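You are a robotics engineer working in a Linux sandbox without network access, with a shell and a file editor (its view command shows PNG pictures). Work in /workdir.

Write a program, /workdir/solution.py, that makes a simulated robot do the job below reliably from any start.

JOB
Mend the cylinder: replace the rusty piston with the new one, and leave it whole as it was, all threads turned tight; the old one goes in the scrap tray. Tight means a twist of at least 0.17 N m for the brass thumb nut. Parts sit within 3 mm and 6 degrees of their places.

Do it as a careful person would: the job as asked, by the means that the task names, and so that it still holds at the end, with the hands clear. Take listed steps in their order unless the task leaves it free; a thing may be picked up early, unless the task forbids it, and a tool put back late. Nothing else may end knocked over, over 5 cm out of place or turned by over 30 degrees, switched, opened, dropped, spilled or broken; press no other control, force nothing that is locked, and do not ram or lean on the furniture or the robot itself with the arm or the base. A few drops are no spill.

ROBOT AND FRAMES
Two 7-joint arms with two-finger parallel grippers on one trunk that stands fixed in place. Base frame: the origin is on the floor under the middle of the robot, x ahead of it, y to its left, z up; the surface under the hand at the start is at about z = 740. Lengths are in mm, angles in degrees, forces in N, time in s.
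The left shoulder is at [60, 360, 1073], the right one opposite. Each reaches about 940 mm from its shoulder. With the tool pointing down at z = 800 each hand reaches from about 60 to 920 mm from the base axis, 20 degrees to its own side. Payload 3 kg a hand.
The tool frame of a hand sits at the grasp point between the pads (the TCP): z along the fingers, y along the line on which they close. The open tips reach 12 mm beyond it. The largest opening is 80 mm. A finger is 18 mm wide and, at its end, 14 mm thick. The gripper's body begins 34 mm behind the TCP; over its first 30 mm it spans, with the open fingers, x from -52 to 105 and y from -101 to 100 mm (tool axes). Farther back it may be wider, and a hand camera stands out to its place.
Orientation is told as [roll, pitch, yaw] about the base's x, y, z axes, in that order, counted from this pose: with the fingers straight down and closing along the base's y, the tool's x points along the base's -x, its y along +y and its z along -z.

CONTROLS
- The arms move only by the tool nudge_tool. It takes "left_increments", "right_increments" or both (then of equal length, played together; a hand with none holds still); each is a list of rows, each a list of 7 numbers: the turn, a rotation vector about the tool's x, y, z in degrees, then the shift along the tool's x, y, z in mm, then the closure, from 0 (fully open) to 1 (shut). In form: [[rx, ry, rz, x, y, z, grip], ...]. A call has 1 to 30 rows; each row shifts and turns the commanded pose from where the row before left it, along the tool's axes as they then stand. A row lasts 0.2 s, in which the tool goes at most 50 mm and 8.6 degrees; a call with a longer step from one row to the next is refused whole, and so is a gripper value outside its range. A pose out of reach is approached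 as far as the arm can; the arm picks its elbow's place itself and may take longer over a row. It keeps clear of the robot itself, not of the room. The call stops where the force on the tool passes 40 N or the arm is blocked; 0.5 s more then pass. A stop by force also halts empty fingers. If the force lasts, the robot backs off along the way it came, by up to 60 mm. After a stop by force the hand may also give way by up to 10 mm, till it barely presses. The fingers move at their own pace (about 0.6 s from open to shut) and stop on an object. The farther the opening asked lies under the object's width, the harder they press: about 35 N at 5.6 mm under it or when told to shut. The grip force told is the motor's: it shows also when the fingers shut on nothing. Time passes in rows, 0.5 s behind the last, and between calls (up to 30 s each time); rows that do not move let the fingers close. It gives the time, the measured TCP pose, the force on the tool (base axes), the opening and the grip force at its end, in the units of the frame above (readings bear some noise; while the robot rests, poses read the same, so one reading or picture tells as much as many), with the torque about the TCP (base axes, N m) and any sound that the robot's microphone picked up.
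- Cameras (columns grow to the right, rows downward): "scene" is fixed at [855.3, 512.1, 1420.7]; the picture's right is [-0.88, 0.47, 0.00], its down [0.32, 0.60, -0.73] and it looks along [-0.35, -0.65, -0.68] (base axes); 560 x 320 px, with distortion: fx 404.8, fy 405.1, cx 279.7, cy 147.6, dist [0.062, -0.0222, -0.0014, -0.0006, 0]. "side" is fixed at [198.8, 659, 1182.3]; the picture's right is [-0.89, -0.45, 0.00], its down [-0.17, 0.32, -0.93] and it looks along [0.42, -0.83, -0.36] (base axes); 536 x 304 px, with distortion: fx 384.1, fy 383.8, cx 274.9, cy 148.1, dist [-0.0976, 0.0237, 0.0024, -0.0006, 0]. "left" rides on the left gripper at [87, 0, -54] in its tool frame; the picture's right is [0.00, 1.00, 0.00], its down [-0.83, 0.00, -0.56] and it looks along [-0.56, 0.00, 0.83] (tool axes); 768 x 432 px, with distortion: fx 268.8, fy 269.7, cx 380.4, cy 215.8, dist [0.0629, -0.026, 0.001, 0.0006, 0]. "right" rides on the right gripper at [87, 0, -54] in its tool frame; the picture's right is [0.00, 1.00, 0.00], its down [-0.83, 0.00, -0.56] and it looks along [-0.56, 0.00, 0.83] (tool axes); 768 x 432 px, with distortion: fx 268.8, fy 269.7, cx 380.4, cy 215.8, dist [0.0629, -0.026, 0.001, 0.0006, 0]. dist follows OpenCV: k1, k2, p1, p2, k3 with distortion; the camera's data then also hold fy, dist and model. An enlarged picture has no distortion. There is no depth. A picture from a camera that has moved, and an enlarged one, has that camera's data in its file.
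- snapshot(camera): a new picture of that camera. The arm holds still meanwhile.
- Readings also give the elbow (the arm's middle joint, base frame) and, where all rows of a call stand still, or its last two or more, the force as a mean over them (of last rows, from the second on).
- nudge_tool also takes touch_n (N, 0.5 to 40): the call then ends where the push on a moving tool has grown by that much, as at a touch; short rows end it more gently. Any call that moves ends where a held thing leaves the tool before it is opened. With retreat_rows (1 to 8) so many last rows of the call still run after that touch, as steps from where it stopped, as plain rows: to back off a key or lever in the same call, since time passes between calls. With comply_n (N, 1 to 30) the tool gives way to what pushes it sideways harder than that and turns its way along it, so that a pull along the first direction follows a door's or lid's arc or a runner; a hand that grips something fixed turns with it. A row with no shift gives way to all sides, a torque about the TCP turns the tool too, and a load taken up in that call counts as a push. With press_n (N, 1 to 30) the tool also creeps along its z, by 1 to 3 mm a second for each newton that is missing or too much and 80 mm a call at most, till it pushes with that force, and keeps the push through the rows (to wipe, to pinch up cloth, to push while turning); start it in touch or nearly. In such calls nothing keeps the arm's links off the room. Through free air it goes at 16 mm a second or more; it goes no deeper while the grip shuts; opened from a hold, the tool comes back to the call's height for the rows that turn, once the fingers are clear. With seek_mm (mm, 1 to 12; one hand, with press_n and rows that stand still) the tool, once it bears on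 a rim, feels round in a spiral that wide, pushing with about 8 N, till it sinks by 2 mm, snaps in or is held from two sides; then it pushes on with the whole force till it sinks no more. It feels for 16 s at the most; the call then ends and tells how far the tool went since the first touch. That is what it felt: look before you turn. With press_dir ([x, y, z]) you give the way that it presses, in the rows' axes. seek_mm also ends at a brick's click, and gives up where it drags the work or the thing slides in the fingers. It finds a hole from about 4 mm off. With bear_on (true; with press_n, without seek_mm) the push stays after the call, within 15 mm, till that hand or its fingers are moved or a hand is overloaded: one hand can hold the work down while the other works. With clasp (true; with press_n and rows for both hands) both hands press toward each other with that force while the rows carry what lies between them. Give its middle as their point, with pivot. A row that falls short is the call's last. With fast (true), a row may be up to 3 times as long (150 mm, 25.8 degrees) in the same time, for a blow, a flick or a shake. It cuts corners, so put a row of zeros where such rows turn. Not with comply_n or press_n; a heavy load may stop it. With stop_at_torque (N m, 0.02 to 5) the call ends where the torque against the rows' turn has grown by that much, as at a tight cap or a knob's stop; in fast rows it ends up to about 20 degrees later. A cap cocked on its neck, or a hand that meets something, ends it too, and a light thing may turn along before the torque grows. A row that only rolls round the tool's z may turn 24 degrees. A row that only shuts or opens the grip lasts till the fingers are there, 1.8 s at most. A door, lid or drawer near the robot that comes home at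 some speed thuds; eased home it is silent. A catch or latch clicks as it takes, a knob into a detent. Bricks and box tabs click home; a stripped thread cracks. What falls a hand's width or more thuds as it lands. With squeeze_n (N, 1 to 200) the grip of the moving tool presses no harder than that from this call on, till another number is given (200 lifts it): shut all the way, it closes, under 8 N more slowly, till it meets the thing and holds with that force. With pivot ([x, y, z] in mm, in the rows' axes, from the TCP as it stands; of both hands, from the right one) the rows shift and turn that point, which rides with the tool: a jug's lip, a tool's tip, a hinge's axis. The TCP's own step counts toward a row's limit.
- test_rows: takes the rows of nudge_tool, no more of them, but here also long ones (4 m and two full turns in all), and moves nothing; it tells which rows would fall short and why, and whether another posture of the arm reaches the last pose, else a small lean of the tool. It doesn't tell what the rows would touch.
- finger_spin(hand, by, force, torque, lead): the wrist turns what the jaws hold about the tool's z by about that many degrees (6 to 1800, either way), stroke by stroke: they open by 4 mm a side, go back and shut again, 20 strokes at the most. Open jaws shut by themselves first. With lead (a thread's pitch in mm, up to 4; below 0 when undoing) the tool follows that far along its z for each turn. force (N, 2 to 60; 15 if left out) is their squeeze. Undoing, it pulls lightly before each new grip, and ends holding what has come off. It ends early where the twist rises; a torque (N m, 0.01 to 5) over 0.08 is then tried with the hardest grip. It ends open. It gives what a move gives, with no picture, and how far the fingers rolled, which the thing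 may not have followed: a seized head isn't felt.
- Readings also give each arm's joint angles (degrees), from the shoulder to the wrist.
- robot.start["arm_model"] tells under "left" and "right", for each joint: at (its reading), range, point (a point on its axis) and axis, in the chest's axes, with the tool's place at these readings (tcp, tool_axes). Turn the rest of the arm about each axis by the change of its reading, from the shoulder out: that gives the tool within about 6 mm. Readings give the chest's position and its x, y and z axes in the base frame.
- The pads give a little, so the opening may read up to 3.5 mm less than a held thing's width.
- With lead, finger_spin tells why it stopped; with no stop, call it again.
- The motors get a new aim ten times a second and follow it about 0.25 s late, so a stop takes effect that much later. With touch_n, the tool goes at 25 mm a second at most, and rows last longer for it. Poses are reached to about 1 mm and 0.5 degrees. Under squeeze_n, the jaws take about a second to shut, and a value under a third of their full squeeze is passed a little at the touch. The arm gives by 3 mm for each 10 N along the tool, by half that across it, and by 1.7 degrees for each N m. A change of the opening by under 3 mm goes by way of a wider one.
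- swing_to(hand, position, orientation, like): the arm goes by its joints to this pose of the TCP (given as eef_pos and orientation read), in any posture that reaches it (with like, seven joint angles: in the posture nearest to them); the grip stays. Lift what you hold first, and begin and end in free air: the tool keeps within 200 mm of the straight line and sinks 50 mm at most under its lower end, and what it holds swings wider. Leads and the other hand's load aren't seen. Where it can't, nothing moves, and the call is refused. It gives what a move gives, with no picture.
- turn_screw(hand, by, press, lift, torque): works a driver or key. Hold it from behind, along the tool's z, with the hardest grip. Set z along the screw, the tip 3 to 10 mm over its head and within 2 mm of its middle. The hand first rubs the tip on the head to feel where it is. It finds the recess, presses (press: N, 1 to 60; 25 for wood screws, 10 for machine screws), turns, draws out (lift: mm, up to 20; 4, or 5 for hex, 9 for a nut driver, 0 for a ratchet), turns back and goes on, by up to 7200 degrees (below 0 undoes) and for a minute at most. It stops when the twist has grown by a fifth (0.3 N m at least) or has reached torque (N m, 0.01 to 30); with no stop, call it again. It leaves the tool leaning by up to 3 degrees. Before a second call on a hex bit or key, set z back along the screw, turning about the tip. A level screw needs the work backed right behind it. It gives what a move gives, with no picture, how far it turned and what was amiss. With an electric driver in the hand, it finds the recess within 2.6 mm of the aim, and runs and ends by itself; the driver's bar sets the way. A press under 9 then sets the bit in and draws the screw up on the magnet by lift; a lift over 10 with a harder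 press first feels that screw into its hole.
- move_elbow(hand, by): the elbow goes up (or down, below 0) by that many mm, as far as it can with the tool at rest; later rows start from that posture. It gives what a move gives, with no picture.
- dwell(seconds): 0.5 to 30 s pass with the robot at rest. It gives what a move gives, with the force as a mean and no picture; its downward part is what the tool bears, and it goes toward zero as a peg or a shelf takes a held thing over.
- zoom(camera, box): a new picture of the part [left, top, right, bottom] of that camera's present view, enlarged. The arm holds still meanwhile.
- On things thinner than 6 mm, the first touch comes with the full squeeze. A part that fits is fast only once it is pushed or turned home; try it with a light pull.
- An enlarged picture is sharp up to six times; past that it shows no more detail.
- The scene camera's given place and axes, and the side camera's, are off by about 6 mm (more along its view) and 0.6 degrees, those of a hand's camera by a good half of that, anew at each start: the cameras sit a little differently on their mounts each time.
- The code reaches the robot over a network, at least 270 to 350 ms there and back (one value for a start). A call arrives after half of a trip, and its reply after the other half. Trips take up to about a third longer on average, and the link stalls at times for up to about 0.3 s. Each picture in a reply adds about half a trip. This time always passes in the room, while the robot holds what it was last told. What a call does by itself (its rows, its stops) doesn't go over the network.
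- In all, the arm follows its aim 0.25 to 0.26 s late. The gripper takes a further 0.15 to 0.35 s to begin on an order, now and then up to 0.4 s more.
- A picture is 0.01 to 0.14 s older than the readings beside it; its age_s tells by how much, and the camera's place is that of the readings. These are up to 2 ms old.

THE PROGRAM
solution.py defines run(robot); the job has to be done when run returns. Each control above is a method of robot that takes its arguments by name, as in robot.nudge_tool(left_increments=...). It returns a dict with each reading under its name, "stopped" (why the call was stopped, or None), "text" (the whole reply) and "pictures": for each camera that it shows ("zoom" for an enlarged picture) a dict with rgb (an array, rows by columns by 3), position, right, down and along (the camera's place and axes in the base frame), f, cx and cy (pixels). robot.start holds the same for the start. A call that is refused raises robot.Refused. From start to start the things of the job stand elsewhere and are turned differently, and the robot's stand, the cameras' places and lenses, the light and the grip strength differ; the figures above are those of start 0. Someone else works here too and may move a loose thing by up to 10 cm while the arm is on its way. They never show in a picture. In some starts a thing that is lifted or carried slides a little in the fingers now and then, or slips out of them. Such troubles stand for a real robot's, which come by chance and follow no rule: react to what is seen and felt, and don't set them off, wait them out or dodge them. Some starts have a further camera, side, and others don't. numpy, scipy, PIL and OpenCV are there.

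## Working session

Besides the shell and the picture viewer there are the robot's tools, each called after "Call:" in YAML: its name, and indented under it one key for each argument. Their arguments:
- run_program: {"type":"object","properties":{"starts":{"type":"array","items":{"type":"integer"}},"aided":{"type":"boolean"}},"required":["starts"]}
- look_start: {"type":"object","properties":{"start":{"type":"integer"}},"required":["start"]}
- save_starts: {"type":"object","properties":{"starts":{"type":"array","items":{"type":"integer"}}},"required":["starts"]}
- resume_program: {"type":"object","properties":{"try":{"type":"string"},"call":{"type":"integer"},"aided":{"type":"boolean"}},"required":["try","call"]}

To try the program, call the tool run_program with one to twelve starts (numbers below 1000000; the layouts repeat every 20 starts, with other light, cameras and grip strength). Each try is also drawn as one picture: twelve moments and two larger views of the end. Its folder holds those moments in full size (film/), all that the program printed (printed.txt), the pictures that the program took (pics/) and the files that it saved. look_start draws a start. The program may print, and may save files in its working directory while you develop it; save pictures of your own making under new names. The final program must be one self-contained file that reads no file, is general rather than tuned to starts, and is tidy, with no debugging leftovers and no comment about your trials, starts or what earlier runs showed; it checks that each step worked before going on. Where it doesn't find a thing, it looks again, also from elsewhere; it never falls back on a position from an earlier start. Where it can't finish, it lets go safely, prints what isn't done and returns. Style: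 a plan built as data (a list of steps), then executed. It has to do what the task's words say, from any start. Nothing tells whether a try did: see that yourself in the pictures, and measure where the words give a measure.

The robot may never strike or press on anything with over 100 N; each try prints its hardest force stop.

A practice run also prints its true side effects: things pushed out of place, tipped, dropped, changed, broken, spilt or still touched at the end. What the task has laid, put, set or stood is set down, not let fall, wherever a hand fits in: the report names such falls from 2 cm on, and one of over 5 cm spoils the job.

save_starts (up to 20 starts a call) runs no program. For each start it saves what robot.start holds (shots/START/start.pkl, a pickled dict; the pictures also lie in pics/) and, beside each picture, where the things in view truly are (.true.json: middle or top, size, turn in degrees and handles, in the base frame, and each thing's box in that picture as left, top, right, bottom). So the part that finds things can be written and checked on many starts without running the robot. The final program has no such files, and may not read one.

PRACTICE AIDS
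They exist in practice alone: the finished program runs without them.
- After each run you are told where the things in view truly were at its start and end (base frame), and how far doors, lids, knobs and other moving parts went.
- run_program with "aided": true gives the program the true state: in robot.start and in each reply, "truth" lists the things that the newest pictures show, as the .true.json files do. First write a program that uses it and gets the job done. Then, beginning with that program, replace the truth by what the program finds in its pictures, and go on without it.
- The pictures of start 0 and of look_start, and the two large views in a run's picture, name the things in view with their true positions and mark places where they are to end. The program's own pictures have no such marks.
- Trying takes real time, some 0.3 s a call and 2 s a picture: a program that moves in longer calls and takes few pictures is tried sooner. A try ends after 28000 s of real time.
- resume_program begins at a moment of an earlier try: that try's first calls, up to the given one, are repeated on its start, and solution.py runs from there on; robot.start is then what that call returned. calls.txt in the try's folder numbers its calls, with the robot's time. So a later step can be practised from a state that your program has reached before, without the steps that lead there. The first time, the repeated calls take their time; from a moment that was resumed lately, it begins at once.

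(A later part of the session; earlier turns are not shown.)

```bash
cd /workdir && cat src/p4.py
```

```text
# ---------------------------------------------------------------- the bench

CELL = 4.0
GRID_X, GRID_Y = np.arange(200, 1050, CELL), np.arange(-750, 750, CELL)
GRID = np.stack(np.meshgrid(GRID_X, GRID_Y, [MAT_LEVEL], indexing="ij"), axis=-1)[:, :, 0]


def columns(points):
    """Points with more below them, down to the table: what a hand meets on its way down."""
    return np.concatenate([points[points[:, 2] - drop > TABLE_LEVEL] - (0, 0, drop) for drop in range(0, 140, 20)])


class Bench:
    """What is known of the things on the table."""

    def __init__(self):
        self.nuts = [Thing(name, NUT, frame((side * STUD_OFFSET, 0, NUT_SEAT)), STUD_TOP - NUT_SEAT, True)
                     for name, side in (("first nut", -1), ("second nut", 1))]
        self.cover = Thing("cover", COVER, frame((0, 0, COVER_SEAT)), ROD_TOP - COVER_SEAT, True)
        self.tray = Thing("scrap tray", TRAY)
        self.things = {thing.name: thing for thing in (
            *self.nuts, self.cover, self.tray,
            Thing("rusty piston", RUSTY_PISTON, frame((0, 0, PISTON_SEAT)), BARREL_TOP - PISTON_SEAT, True),
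            Thing("new piston", NEW_PISTON, frame((0, 0, PISTON_SEAT)), BARREL_TOP - PISTON_SEAT))}
        self.cylinder = None
        self.mat_seen = np.zeros(GRID.shape[:2], np.uint8)
        self.mat, self.mat_half = None, None    # its x points away from the robot
        self.leaflet, self.leaflet_seen = None, 100.0   # its foot runs along y; the best view showed so much of it

    def pose_of(self, thing):
        return raised(self.cylinder @ thing.seat, thing.proud) if thing.fitted else thing.pose

    def others(self, thing):
        """The other things whose places are known, with their poses."""
        return [(other, self.pose_of(other)) for other in self.things.values()
                if other is not thing and self.pose_of(other) is not None]

    def look_alikes(self, thing):
        """The outlines of the other things of the same colour, a little widened."""
        return [apply(pose, 1.12 * (other.kind.hull - other.kind.middle) + other.kind.middle)
                for other, pose in self.others(thing)
                if other.kind.colour == thing.kind.colour and (other.fitted or other.sure)]

    def patch_of(self, view, thing, pose, within):
        return view.patch_of(thing.kind, pose, within, self.look_alikes(thing))

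    def beyond_mat(self, points):
        return (abs(apply(inverse(self.mat), points)[..., :2]) - self.mat_half).max(-1)

    def in_tray(self, point, margin=0.0):
        return bool(np.all(abs(apply(inverse(self.tray.pose), point)[:2]) < TRAY_HALF - margin))

    # ---- taking in views

    def take_in(self, view):
        """Bring everything up to date from a wide view; gives the loose things that it shows."""
        self.note_mat(view)
        if self.mat is not None and self.cylinder is None:
            self.cylinder = self.under_brass(view)
        if self.cylinder is None:
            return []
        self.note_cylinder(view, 4.0)
        self.note_leaflet(view)
        return [thing for thing in self.things.values() if not thing.fitted and self.note_thing(view, thing)]

    def note_mat(self, view):
        bare = view.sample(view.mask("mat"), GRID, 0.0) > 0.5
        self.mat_seen |= cv2.morphologyEx(bare.astype(np.uint8), cv2.MORPH_OPEN, np.ones((7, 7), np.uint8))
        count, labels, stats, _ = cv2.connectedComponentsWithStats(self.mat_seen)
        pieces = [i for i in range(1, count) if stats[i, cv2.CC_STAT_AREA] * CELL ** 2 > 10000]
        if pieces:
            points = GRID[np.isin(labels, pieces)][:, :2]
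            middle, _, angle = cv2.minAreaRect(points.astype(np.float32))
            self.mat = upright((*middle, MAT_LEVEL), nearest_angle(angle, 0, 90))
            self.mat_half = abs((points - middle) @ self.mat[:2, :2]).max(0)

    def note_leaflet(self, view):
        """Look behind the mat for the straight line where bare table gives way to paper."""
        gaps, alongs = np.arange(0, 220, 3.0), np.arange(-400, 400, 8.0)
        points = np.stack(np.meshgrid(gaps, alongs, [0.0], indexing="ij"), axis=-1)[:, :, 0]
        masks = [view.mask(colour) for colour in ("wood", "metal")]
        for yaw in np.arange(-15, 16, 1.5):
            edge = self.mat @ upright((self.mat_half[0], 0, TABLE_LEVEL - MAT_LEVEL), yaw)
            wood, paper = (view.sample(mask, apply(edge, points), 0.0) for mask in masks)
            lengths = 8.0 * (wood[:-3] * paper[3:]).sum(1)
            if lengths.max() > self.leaflet_seen:
                self.leaflet, self.leaflet_seen = edge @ frame((gaps[lengths.argmax()], 0, 0)), lengths.max()

    def under_brass(self, view):
        """The rough pose of the whole cylinder, by its two nuts with the bush between them; None if they do not show."""
        height = MAT_LEVEL + NUT_SEAT + NUT.middle[2]
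        brass = [view.at_height(patch.middle, height) for patch in view.patches("brass", view.at_height((0, 0), height))]
        for one, bush, other in permutations(brass, 3):
            (x, y, _), middle = other - one, (one + other) / 2
            if abs(np.hypot(x, y) - 2 * STUD_OFFSET) < 9 and np.linalg.norm(bush - middle) < 18 and self.beyond_mat(middle) < 0:
                return upright((*middle[:2], MAT_LEVEL), np.degrees(np.arctan2(y, x)))
        return None

    def cylinder_guesses(self, view):
        yield self.cylinder
        yield self.under_brass(view)
        yield search_plate(view, BASE_PLATE, GRID_X, GRID_Y, yaw_of(self.cylinder) + np.arange(-48, 49, 4))

    def note_cylinder(self, view, tolerance):
        """Check the cylinder's place by its base plate and follow it if it has moved; gives whether it was seen."""
        def fit(guess):
            cover = guess @ self.cover.seat if self.cover.fitted else self.cover.pose
            return fit_plate(view, BASE_PLATE, guess, apply(cover, COVER.skin))

        fits = (fit(guess) for guess in self.cylinder_guesses(view) if guess is not None)
        pose = next((pose for pose in fits if pose is not None), None)
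        if pose is None:
            return False
        before = self.cylinder
        yaw = nearest_angle(yaw_of(pose), yaw_of(before), 180)
        moved = max(apart(upright(pose[:3, 3], yaw) @ nut.seat, before @ nut.seat) for nut in self.nuts)
        share = 0.0 if moved < tolerance else 0.5 if moved < 3 else 1.0
        self.cylinder = upright(before[:3, 3] + share * (pose - before)[:3, 3],
                                yaw_of(before) + share * (yaw - yaw_of(before)))
        return True

    def note_thing(self, view, thing):
        """Follow a loose thing to the nearest patch that could be it; gives whether there is one."""
        kind, before = thing.kind, thing.pose
        if kind is not TRAY and before is not None and self.patch_of(view, thing, before, 8.0):
            return True
        found = [(pose, patch) for pose, patch in view.sightings(kind, self.look_alikes(thing))
                 if self.beyond_mat(pose[:3, 3]) < 70]
        if kind is TRAY:
            poses = [pose for middle, patch in found for guess in (before, *middle @ TURNS[:12:3]) if guess is not None
                     and (pose := enclosing(kind, view, patch, guess)) is not None]
        elif before is None:
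            poses = sorted((pose for pose, _ in found), key=lambda pose: self.beyond_mat(pose[:3, 3]))
        else:
            poses = [upright(pose[:3, 3], heading_of(before)) for pose, _ in found if apart(pose, before) < 130]
            poses.sort(key=lambda pose: apart(pose, before))
        if poses:
            thing.pose, thing.sure = poses[0], kind is TRAY
        return bool(poses)

    def cover_on_its_back(self, view, near, within):
        """The cover's pose near a point, taking it that its bush is hidden underneath; None if no plate shows there."""
        span = np.arange(-within - 70, within + 70, 2.0)
        pose = search_plate(view, COVER_PLATE, near[0] + span, near[1] + span, but=[apply(self.cylinder, CYLINDER_SKIN)])
        if pose is not None and np.linalg.norm((pose[:3, 3] - near)[:2]) < within:
            return flipped(pose, COVER.holds[0].centre[2])
        return None

    def candidates(self, thing, views):
        """Points where the last view and an earlier one agree on a patch that could be the thing; likeliest first."""
        kind, points = thing.kind, []
        *earlier, last = [[(view, patch) for patch in view.patches(kind.colour, view.at_height((0, 0), MAT_LEVEL),
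                                                                   self.look_alikes(thing))] for view in views]
        for pair in product(sum(earlier, []), last):
            if apart(pair[0][0].pose, pair[1][0].pose) > 50:
                point = crossing(pair)
                matches = [view.match(patch, kind, frame(point - kind.middle)) for view, patch in pair]
                beyond = self.beyond_mat(point)
                if (all(distance < 3 + kind.middle[2] / 4 and 0.2 < share < 2.5 for distance, share in matches)
                        and beyond < 200 and TABLE_LEVEL - 10 < point[2] < MAT_LEVEL + (170 if beyond < 0 else 45)):
                    points.append(point)
        if thing.pose is None:
            return sorted(points, key=self.beyond_mat)
        plate = self.cover_on_its_back(views[-1], thing.pose[:3, 3], 250.0) if kind is COVER and earlier else None
        return (sorted(points, key=lambda point: np.linalg.norm((point - thing.pose[:3, 3])[:2]))
                + ([] if plate is None else [plate[:3, 3]]))

    def sight_gap(self, thing, point, eye):
        """How narrowly the line of sight to a thing at a point misses the others."""
        offsets = columns(self.obstacles(thing)) - point
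        return np.linalg.norm(np.cross(offsets[offsets[:, 2] > 0], unit(eye - point)), axis=1).min(initial=np.inf)

    def settle(self, thing, pose):
        """Record a measured pose, made exact where the thing rests level or sits on the cylinder."""
        if thing.kind is COVER and pose[:3, 0] @ thing.pose[:3, 0] < 0:
            pose = pose @ frame(turn=(0, 0, 180))
        offset = (inverse(self.cylinder @ thing.seat) @ pose)[:3, 3]
        thing.pose, thing.sure = pose, True
        if tilt_of(pose) < 10 and np.hypot(*offset[:2]) < 4 and offset[2] < thing.entry:
            thing.fitted, thing.proud = True, max(offset[2], 0.0)
        elif not 5 < tilt_of(pose) < 175:
            pose = upright(pose[:3, 3], heading_of(pose)) @ frame(turn=(180 * (tilt_of(pose) > 90), 0, 0))
            foot = apply(pose, thing.kind.skin)[:, 2].min()
            levels = (TABLE_LEVEL, MAT_LEVEL + TRAY_FLOOR * self.in_tray(pose[:3, 3]), MAT_LEVEL + BASE_TOP)
            thing.pose = raised(pose, next((level - foot for level in levels if abs(level + 0.7 - foot) < 2.2), 0.0))

    def stands_on_mat(self, thing):
        return not thing.fitted and thing.sure and tilt_of(thing.pose) < 0.1 and abs(thing.pose[2, 3] - MAT_LEVEL) < 0.1

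    # ---- room for the hand

    def before_leaflet(self, points):
        """How far points are, along the table, from where the leaflet may lean."""
        gap = self.mat_half[0] + LEAFLET_GAP - apply(inverse(self.mat), points)[..., 0]
        if self.leaflet is not None:
            gap = np.maximum(gap, -apply(inverse(self.leaflet), points)[..., 0])
        return gap + (points[..., 2] - TABLE_LEVEL) * np.tan(LEAFLET_SLOPE)

    def free_height(self, pose, depth):
        """The height from which a hand that hangs this deep under its TCP can go and turn anywhere near a place."""
        over_cylinder = MAT_LEVEL + ROD_TOP + 18 + depth
        gap = self.before_leaflet(np.array([*pose[:2, 3], over_cylinder + BODY_BEHIND])) - HAND_RADIUS - 10
        return over_cylinder + np.clip(-gap / np.tan(LEAFLET_SLOPE), 0, max(0, LEAFLET_TOP - over_cylinder - 15))

    def obstacles(self, but):
        """Points on the cylinder and on all things but one."""
        return np.concatenate([apply(self.cylinder, CYLINDER_SKIN),
                               *(apply(pose, other.kind.skin) for other, pose in self.others(but))])

    def clear_heights(self, tools, load):
        """For each tool pose, the lowest height at which hand and load pass over everything, even if the load slides."""
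        def cells(points):
            return tuple(np.clip(np.round((points[:, :2] - GRID[0, 0, :2]) / CELL), 0, np.subtract(GRID.shape[:2], 1)).astype(int).T)

        relief = np.clip(MAT_LEVEL - self.before_leaflet(GRID) / np.tan(LEAFLET_SLOPE), MAT_LEVEL + 12, LEAFLET_TOP)
        obstacles = self.obstacles(load.thing)
        np.maximum.at(relief, cells(obstacles), obstacles[:, 2])
        relief = cv2.dilate(relief, np.ones((7, 7))) + 10
        skin = apply(load.grip, load.thing.kind.skin)
        body = np.r_[hand_points(load.hold.width), skin, skin + (0, 0, load.thing.kind.play)]
        placed = (apply(tool, body) for tool in tools)
        return np.array([tool[2, 3] + (relief[cells(points)] - points[:, 2]).max() for tool, points in zip(tools, placed)])

    def leeway(self, tools, load):
        """For each tool pose, the gap between the open hand and the leaflet; 0 where it would meet the table."""
        corners = np.einsum("tij,bcj->tbci", tools[:, :3, :3], corners_of(hand_boxes(load.hold.opening)))
        corners += tools[:, None, None, :3, 3]
        levels = np.where(self.beyond_mat(corners).min(2) < 6, MAT_LEVEL, TABLE_LEVEL)
        return self.before_leaflet(corners).min((1, 2)) * ((corners[..., 2].min(2) - levels).min(1) > 2)

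    def parking(self, thing, arms):
        """Poses on bare mat for a thing: roomy, near the cylinder, on its own side of it and in reach of both arms."""
        radius = np.hypot(*thing.kind.skin[:, :2].T).max()
        spots = GRID[::5, ::5].reshape(-1, 3)
        room = np.minimum(CELL * cv2.distanceTransform(self.mat_seen, cv2.DIST_L2, 5)[::5, ::5].ravel(),
                          KDTree(self.obstacles(thing)[:, :2]).query(spots[:, :2])[0])
        spots, room = spots[room > radius + 8], room[room > radius + 8]
        far = np.max([np.linalg.norm((spots - arm.shoulder)[:, :2], axis=1) for arm in arms], axis=0)
        from_bore, from_seat = (np.linalg.norm((spots - pose[:3, 3])[:, :2], axis=1)
                                for pose in (self.cylinder, self.cylinder @ thing.seat))
        score = (abs(from_bore - 180) + 0.8 * (from_seat - from_bore)
                 + 3 * np.maximum(0, radius + 45 - room) + 0.7 * np.maximum(0, far - 740))
        return [upright(spot) for spot in spots[np.argsort(score)[:40]]]


# ---------------------------------------------------------------- choosing hand, grip and place

HOVER = 55.0        # over a thing, for a last look at it
MOST_LEAN = 58.0
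MEETING = (480.0, 0.0, 1050.0)     # the hands meet at this height, over bare mat near this point


def cheapest(options, work_out, enough):
    """The best (cost, result) from (cost, option) pairs, where work_out(option) gives a further cost and a result.

    The search ends once `enough` options have proved possible.
    """
    best = (np.inf, None)
    for cost, option in sorted(options, key=lambda pair: pair[0]):
        if cost >= best[0] or enough == 0:
            break
        more, result = work_out(option)
        enough -= bool(np.isfinite(more))
        if cost + more < best[0]:
            best = (cost + more, result)
    return best


def ways_to_hold(thing, holds, leans, exact=False):
    """(cost, load) pairs, with the earlier holds the cheaper."""
    return [(0.5 * rank, Load(thing, hold, hold.grip(yaw, lean), exact))
            for (rank, hold), lean, yaw in product(enumerate(holds), leans, (0,) if thing.kind.is_round else (0, 180))]


class Planner:
    """Works out, for the bench as it is now, how a thing gets to a place."""

    def __init__(self, bench, arms, thing, tried):
        self.bench, self.arms, self.thing = bench, arms, thing
        self.tried = tried      # (arm, tool pose) pairs that did not work out
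        self.obstacles = columns(bench.obstacles(thing))
        self.spots = bench.parking(thing, arms)
        self.takings = {}       # for each arm, the (cost, load) pairs with which it could take the thing over

    def goals(self, place):
        if place == "cylinder":
            return [self.bench.cylinder @ self.thing.seat]
        if place == "tray":
            floor = raised(self.bench.tray.pose, TRAY_FLOOR)
            return [floor] + [floor @ frame((-45 * side, 0, 19.5), (0, 90 * side, 0)) for side in (1, -1)]
        return self.spots

    def best_tool(self, arm, load, poses, any_turn, tips=(0,), wound=0.0, near=None):
        """The cost of the best tool pose that has the load at one of these poses, and that tool pose.

        The load may be tipped about its y by any of the angles `tips`. Turning away from the pose `near` costs extra.
        """
        boxes, passes = hand_boxes(load.hold.opening), {}   # whether the hand passes the thing itself, by its slant

        def crowding(option):
            tool, leeway = option
            back, slant = inverse(tool), tuple(tool[2].round(2))
            if slant not in passes:
                passes[slant] = gap_to(boxes, apply(back, columns(apply(tool @ load.grip, self.thing.kind.skin)))) > 2
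            room = passes[slant] and min(leeway, gap_to(boxes, apply(back, self.obstacles)))
            if room < 1:
                return np.inf, None
            again = sum(other is arm and apart(tool, pose) < 15 and turned(tool, pose) < 25 for other, pose in self.tried)
            return max(0, 25 - room) / 12 + 1.5 * again, tool

        turns = TURNS if any_turn else TURNS[:1]
        tipped = np.array([frame(turn=(0, tip, 0)) @ inverse(load.grip) for tip in tips])
        tools = np.reshape(poses, (-1, 1, 1, 4, 4)) @ turns[:, None] @ tipped
        costs = 0.05 * np.arange(len(poses))[:, None, None] + np.abs(tips) / 4 + lean_of(tools) / 10 + arm.strain(tools, wound)
        if near is not None:
            costs += abs(nearest_angle(tool_yaw(tools) - tool_yaw(near), 0)) / 80
        possible = np.isfinite(costs) & (lean_of(tools) < MOST_LEAN) & (arm.overreach(raised(tools, 2 * HOVER)) < 0)
        options = zip(tools[possible], self.bench.leeway(tools[possible], load))
        return cheapest([(cost, option) for cost, option in zip(costs[possible], options) if option[1] > 1], crowding, 30)

    def delivery(self, arm, load, place, near=None):
        """The cost of bringing a load to a place, and the tool's pose there."""
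        kind = self.thing.kind
        if place == "other hand":
            return self.meeting(arm, load)
        if place == "cylinder":
            wound = ROLL_STROKE / 2 * (kind is NUT)
            return self.best_tool(arm, load, self.goals(place) * load.exact, kind.is_round, wound=wound, near=None if wound else near)
        tips = (0, -12, 12) if place == "mat" and not load.exact else (0,)
        return self.best_tool(arm, load, self.goals(place), True, tips, near=near)

    def meeting(self, giver, load):
        """The cost of passing a load on so that it can be stood on the mat; both tool poses and the new load."""
        kind, options = self.thing.kind, []
        taker = next(arm for arm in self.arms if arm is not giver)
        skin = hand_points(load.hold.opening, load.hold.width, 14.0)
        spot = raised(min(self.spots, key=lambda spot: apart(spot, frame(MEETING))), MEETING[2] - MAT_LEVEL)
        if taker not in self.takings:
            self.takings[taker] = [(cost + self.delivery(taker, taken, "mat")[0], taken)
                                   for cost, taken in ways_to_hold(self.thing, kind.holds, kind.leans)]
        for (cost, taken), turn in product(self.takings[taker], TURNS if kind.is_round else TURNS[:1]):
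            across = load.grip @ turn @ inverse(taken.grip)     # the taker's tool in the giver's frame
            if cost < np.inf and tilt_of(across) > 60:
                tools = spot @ frame(turn=(giver.side * tilt_of(across) / 2, 0, 0)) @ TURNS @ FINGERS_DOWN
                skews = np.linalg.norm(tools[:, :3, :3] @ across[:3, 2] - tools[:, :3, 2] * (1, -1, 1), axis=1)
                tools, skews = tools[skews < 0.25], skews[skews < 0.25]
                costs = cost + tilt_of(across) / 30 + 3 * skews + giver.strain(tools) + taker.strain(tools @ across)
                options += [(total, (tool, tool @ across, taken)) for total, tool in zip(costs, tools)]

        def crowding(option):
            tool, other, taken = option
            points = apply(inverse(other) @ tool, skin)
            room = min(gap_to(hand_boxes(taken.hold.opening, taken.hold.width), points + (0, 0, back))
                       for back in (0, 20, 40))
            return max(0, 20 - room) / 6 if room > 2 else np.inf, option
        return cheapest(options, crowding, 30)

    def pick(self, place, at_work):
        """The arm, load and tool pose with which the thing is best started on its way to a place, or None."""
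        thing, kind, pose = self.thing, self.thing.kind, self.bench.pose_of(self.thing)
        plain = ways_to_hold(thing, kind.holds[:1], kind.leans, exact=True) if tilt_of(pose) < 0.1 else []
        if thing.fitted and kind is NUT:
            pose = raised(pose, THREAD_LENGTH - thing.proud)
        loose = [] if thing.fitted else ways_to_hold(thing, kind.holds, range(-180, 180, 5))
        wound = 100.0 * (kind is NUT and place == "cylinder")
        for ways in (plain, loose):
            options = []
            for arm, (cost, load) in product(self.arms, ways):
                taking, tool = self.best_tool(arm, load, [pose], kind.is_round, wound=wound * load.exact)
                options.append((cost + taking + (arm is not at_work), (arm, load, tool)))
            for to in (place, "mat") + ("other hand",) * (ways is loose):
                _, choice = cheapest(options, lambda option: (self.delivery(*option[:2], to)[0], option), 10)
                if choice:
                    return choice
        return None
```

```bash
cd /workdir && sed -n 1,300p src/p5.py
```

```text
# ---------------------------------------------------------------- the work

LOOKOUTS = ((420, 0, 1100), (420, 260, 1080), (420, -260, 1080), (560, 120, 1030), (560, -140, 1030), (300, 0, 1100))
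CALIBRATION_VIEWS = ((0, 1000, 0), (0, 940, 110), (-65, 915, 0), (65, 915, 0), (0, 940, -110))  # turn, height, aside
TURNING_SQUEEZE, FULL_SQUEEZE = 25.0, 200.0
SNUG_TWIST, TIGHT_TWIST = 0.15, 0.27
OVER_BUSH = MAT_LEVEL + 115.5   # the lowest TCP at which fingers that turn a nut pass over the cover's bush
SHORT_OF_SEAT = 50.0            # by this angle a nut is left until its fellow is down too
MOST_STROKES = 16


class Job:
    """The skills. Each starts from whatever state things are in, so it can be tried again."""

    def __init__(self, robot):
        self.arms = [Arm(robot, name) for name in ("left", "right")]
        self.arm = None     # the one at work; the other rests out of its way
        self.bench = Bench()
        self.tried = []     # the arms and tool poses that the present step has tried

    @property
    def load(self):
        return self.arm.load if self.arm else None

    def planner(self, thing):
        return Planner(self.bench, self.arms, thing, self.tried)

    # ---- getting about

    def use(self, arm):
        for other in self.arms:
            if other is not arm:
                other.go_to_rest()
        self.arm = arm

    def use_nearest(self, point):
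        """Keep the arm at work if it has a load or reaches a point with ease, else take the nearer one."""
        tool = tool_pose(point, 0)
        if not self.load and (self.arm is None or self.arm.overreach(tool) > -30):
            self.use(min(self.arms, key=lambda arm: arm.overreach(tool)))

    def free_height(self, tool):
        points = corners_of(hand_boxes(self.arm.opening)).reshape(-1, 3)
        if self.load:
            points = np.r_[points, apply(self.load.grip, self.load.thing.kind.skin)]
        return self.bench.free_height(tool, -(points @ tool[2, :3]).min())

    def travel(self, target):
        """Go up, across over everything, and down to a pose."""
        ends = (self.arm.pose, target)
        height = max(map(self.free_height, ends))
        self.arm.move(*[raised(pose, height - pose[2, 3]) for pose in ends if pose[2, 3] < height - 2], target)

    def skim(self, target):
        """Carry the load to a pose or over it, no higher than it must be to pass the things on its way."""
        arm = self.arm
        path = arm.path([raised(target, arm.pose[2, 3] - target[2, 3])], 20.0)
        least = self.bench.clear_heights(path, self.load)
        least[[0, -1]] = np.maximum(least[[0, -1]], (arm.pose[2, 3], target[2, 3]))
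        hill = np.minimum(np.maximum.accumulate(least), np.maximum.accumulate(least[::-1])[::-1])
        rows_off = abs(np.subtract.outer(range(len(path)), range(len(path))))
        ramps = (hill - 22.0 * np.maximum(rows_off - 1, 0)).max(1)
        arm.glide([raised(pose, height - pose[2, 3])
                   for pose, height in zip([path[0], *path, path[-1]], [ramps[0], *ramps, least[-1]])], 31.0)

    def viewpoint(self, point, turn, height, aside=0.0):
        """The tool pose from which the camera looks at a point, or as near to that as the arm reaches."""
        arm = self.arm
        tool = tool_pose((0, 0, height), arm.bearing(point) + turn)
        for _ in range(2):
            camera = tool @ arm.mount
            aim = camera[:3, 3] + camera[:3, 2] * (point[2] - camera[2, 3]) / camera[2, 2]
            tool[:2, 3] += (point - aim + aside * tool[:3, 1])[:2]
            tool[2, 3] = max(height, self.free_height(tool))
        return arm.within_reach(tool)

    # ---- looking

    def wide_views(self, near=None):
        """Views from one place after another, first round a pose if one is given."""
        for turn in (-40, 40, 0, -90, 90, 150) if near is not None else ():
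            point = np.array([*near[:2, 3], MAT_LEVEL])
            self.use_nearest(point)
            self.travel(self.viewpoint(point, turn * self.arm.side, OVER_THINGS))
            yield self.arm.look()
        for position in LOOKOUTS:
            self.use_nearest(position)
            self.arm.rise(OVER_THINGS)
            self.arm.move(tool_pose(position, 0))
            yield self.arm.look()

    def survey(self):
        """Look round until the cylinder and the tray have been seen."""
        if not any(self.bench.tray in self.bench.take_in(view) for view in self.wide_views()):
            raise Setback("the cylinder and the tray are not both in sight")

    def overview(self):
        """Look over the whole mat; gives the loose things in sight."""
        self.travel(self.viewpoint(self.bench.cylinder[:3, 3], 0, OVER_THINGS))
        return self.bench.take_in(self.arm.look())

    def find(self, thing):
        """Search for a loose thing and measure how it stands or lies."""
        views, ruled_out = [], []
        for view in self.wide_views(thing.pose):
            views.append(view)
            self.bench.note_leaflet(view)
            for point in self.bench.candidates(thing, views):
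                if all(np.linalg.norm(point - other) > 20 for other in ruled_out):
                    pose = self.examine(thing, point)
                    if pose is not None:
                        return self.bench.settle(thing, pose)
                    ruled_out.append(point)
        raise Setback(f"the {thing.name} is nowhere to be seen")

    def examine(self, thing, point):
        """The thing's pose from the three clearest close views of a point; None if it is not there."""
        bench, kind, views = self.bench, thing.kind, []
        radius = np.linalg.norm(kind.skin - kind.middle, axis=1).max()
        self.use_nearest(point)
        tools = [self.viewpoint(point, turn * self.arm.side, point[2] + 120) for turn in (-50, 0, 50, 90, -90, 130, 170)]
        tools.sort(key=lambda tool: -min(16.0, bench.sight_gap(thing, point, (tool @ self.arm.mount)[:3, 3])))
        for tool in tools[:3]:
            self.travel(tool)
            views.append(self.arm.look(point + lathe((0.8 * radius, 0)), 22.0))
        seen = [(view, bench.patch_of(view, thing, frame(point - kind.middle), 20.0)) for view in views]
        seen = [(view, patch) for view, patch in seen if patch]
        if kind is COVER and not seen:
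            plates = [pose for pose in (bench.cover_on_its_back(view, point, 12.0) for view in views) if pose is not None]
            return plates[1] if len(plates) >= 2 else None
        return measure(kind, seen) if len(seen) >= 2 else None

    def locate(self, thing):
        """From just over a thing's place, make sure that it is there and measure it once more."""
        bench, kind, pose = self.bench, thing.kind, None
        if thing.fitted:
            return self.locate_cylinder()
        view = self.arm.look(apply(thing.pose, kind.skin if kind is COVER else kind.hull), 18.0)
        if kind is COVER and tilt_of(thing.pose) > 170:
            plate = bench.cover_on_its_back(view, thing.pose[:3, 3], 12.0)
            pose = None if plate is None else frame((plate - thing.pose)[:3, 3]) @ thing.pose
        elif patch := bench.patch_of(view, thing, thing.pose, 12.0):
            pose, miss = fit_outline(kind, [(view, patch)], thing.pose, (20, 20, 0, 0, 0, 0), axes=np.eye(4))
            pose = pose if miss < (0.7 if tilt_of(pose) < 0.1 else 1.5) else None
        if pose is None:
            thing.sure = False
            raise Setback(f"the {thing.name} is not as it was last seen")
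        plate = fit_plate(view, COVER_PLATE, pose) if kind is COVER and bench.stands_on_mat(thing) else None
        thing.pose = pose if plate is None else upright(pose[:3, 3], yaw_of(plate))

    def locate_cylinder(self):
        """Make sure of the cylinder's place by its base plate, or else by the bush of the cover on it."""
        bench, before, cover = self.bench, self.bench.cylinder, self.bench.cover
        view = self.arm.look(apply(before, slab(*BASE_PLATE[:2], (BASE_PLATE[2], ROD_TOP - 30))), 12.0)
        seen = bench.note_cylinder(view, 1.0) or cover.fitted and bench.patch_of(view, cover, bench.pose_of(cover), 2.5)
        if not seen or apart(before, bench.cylinder) > 10:
            raise Setback("the cylinder is not where it was last seen")

    def see_grip(self):
        """The load's pose in the tool's frame, as the camera makes it out."""
        arm, load, kind = self.arm, self.load, self.load.thing.kind
        view = arm.look(apply(arm.pose @ load.seen, kind.hull), 18.0)
        tool = view.given @ inverse(arm.mount)
        patch = self.bench.patch_of(view, load.thing, tool @ load.seen, 30.0)
        for spread in ((0.5, 0.5, 2, 0, 1.5, 0), (3, 0.5, 10, 0, 20, 0)) if patch else ():
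            pose, miss = fit_outline(kind, [(view, patch)], tool @ load.seen, spread, axes=tool)
            if miss < 0.5:
                return inverse(tool) @ pose
        load.exact = False
        raise Setback(f"the {load.thing.name} does not sit in the fingers as it should")

    def check_grip(self):
        """Allow for it if the load has slid in the fingers."""
        load = self.load
        if not load.exact or load.thing.kind is RUSTY_PISTON:
            return
        seen = self.see_grip()
        slide = inverse(load.seen) @ seen
        before, now = (apply(inverse(self.arm.mount) @ grip, load.thing.kind.middle) for grip in (load.seen, seen))
        if np.linalg.norm(np.cross(before, now)) / np.linalg.norm(now) < 0.7 and turned(load.seen, seen) < 3:
            return
        load.exact = apart(load.seen, seen) < 8 and turned(load.seen, seen) < 8
        load.grip, load.seen = load.grip @ slide, seen
        if not load.exact:
            raise Setback(f"the {load.thing.name} slid in the fingers")

    # ---- handling

    def take(self, thing, place):
        """Get a thing into a hand that can bring it to a place, by way of the mat if need be."""
        for _ in range(3):
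            in_sight = self.overview()
            if not self.load:
                if not thing.fitted and not (thing.sure and thing in in_sight):
                    self.find(thing)
                self.pick_up(thing, place)
            planner = self.planner(thing)
            if planner.delivery(self.arm, self.load, place)[1] is not None:
                return
            if planner.delivery(self.arm, self.load, "mat")[1] is None:
                self.hand_over()
            if place == "mat":
                return
            self.set_down("mat")
        raise Setback(f"no hand can bring the {thing.name} to the {place}")

    def reach_for(self, thing, hold, tool):
        """Bring the open jaws round a thing."""
        arm, before = self.arm, self.bench.pose_of(thing)
        self.tried.append((arm, tool))
        if abs(arm.opening - hold.opening) > 1.5:
            arm.set_jaws(hold.opening)
        self.travel(raised(tool, HOVER))
        self.locate(thing)
        arm.approach(self.bench.pose_of(thing) @ inverse(before) @ tool)

    def pick_up(self, thing, place):
        choice = self.planner(thing).pick(place, self.arm)
        if choice is None:
            thing.sure = False
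            raise Setback(f"no hand can get at the {thing.name}")
        arm, load, tool = choice
        self.use(arm)
        self.reach_for(thing, load.hold, tool)
        if thing.fitted and thing.kind is NUT:
            self.unscrew(thing)
        else:
            arm.set_jaws(0, squeeze_n=FULL_SQUEEZE)
            self.check_width(thing, load.hold)
            load.grip[[0, 2], 3] = (inverse(arm.pose) @ self.bench.pose_of(thing))[[0, 2], 3]
        was_fitted = thing.fitted
        arm.load, load.seen = load, load.grip
        thing.pose, thing.fitted, thing.sure = arm.pose @ load.grip, False, True
        clear = raised(arm.pose, thing.entry + 6 - thing.proud) if was_fitted else raised(withdrawn(arm.pose, 7), 2)
        if arm.creep(clear, 9.0, 3.0):
            arm.play([arm.row()])
            self.let_go()
            thing.fitted, thing.sure = was_fitted, False
            raise Setback(f"the {thing.name} does not come away")
        thing.proud = 0.0
        if load.exact and thing.kind is not RUSTY_PISTON:
            load.seen = self.see_grip()

    def check_width(self, thing, hold):
        if abs(self.arm.opening - hold.width) > 2.5:
            thing.sure = False
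            raise Setback(f"the fingers missed the {thing.name}")

    def let_go(self):
        load, self.arm.load = self.load, None
        self.arm.set_jaws(load.hold.opening)

    def hand_over(self):
        """Pass the load to the other hand, in a grip with which it can be stood on the mat."""
        giver, load = self.arm, self.load
        _, meeting = self.planner(load.thing).meeting(giver, load)
        if meeting is None:
            raise Setback(f"the hands cannot pass on the {load.thing.name}")
        tool, other, taken = meeting
        taker = next(arm for arm in self.arms if arm is not giver)
        outposts = {arm: frame((0, -60 * arm.side, 0)) @ withdrawn(pose, 170) for arm, pose in ((giver, tool), (taker, other))}
        standing = {arm: tool_pose(pose[:3, 3], tool_yaw(pose)) for arm, pose in outposts.items()}
        self.travel(standing[giver])
        try:
            taker.set_jaws(taken.hold.opening)
            taker.move(standing[taker], outposts[taker])
            giver.move(outposts[giver], tool)
            other = giver.pose @ inverse(tool) @ other
            taker.move(withdrawn(other, 45))
            taker.approach(other)
            taker.set_jaws(0, squeeze_n=FULL_SQUEEZE)
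            if abs(taker.opening - taken.hold.width) > 2.5:
                raise Setback(f"the {taker.name} hand missed the {load.thing.name}")
            self.let_go()
            self.arm, taker.load = taker, taken
        finally:
            for arm in sorted(self.arms, key=lambda arm: arm.load is not None):
                if not arm.load:
                    arm.set_jaws(max(load.hold.opening, taken.hold.opening))
                arm.move(withdrawn(arm.pose, 45), outposts[arm], standing[arm])
            self.use(self.arm)

    def carry(self, place, height):
        """Bring the load's foot at least to this height over a place; gives the pose that it is to have there."""
        load = self.load
        _, tool = self.planner(load.thing).delivery(self.arm, load, place, self.arm.pose)
        if tool is None:
            raise Setback(f"the {self.arm.name} hand cannot bring the {load.thing.name} to the {place}")
        self.tried.append((self.arm, tool))
        self.skim(raised(tool, height - apply(tool @ load.grip, load.thing.kind.skin)[:, 2].min()))
        return tool @ load.grip

    def set_down(self, place):
        """Put the load down on the mat or in the tray."""
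        arm, load, thing, bench = self.arm, self.load, self.load.thing, self.bench
        goal = self.carry(place, MAT_LEVEL)
        if place == "tray" and not (bench.note_thing(arm.look(), bench.tray)
                                    and bench.in_tray(apply(goal, (0, 0, 45)), 40)):
            raise Setback("the tray is not where it was last seen")
        self.check_grip()
```

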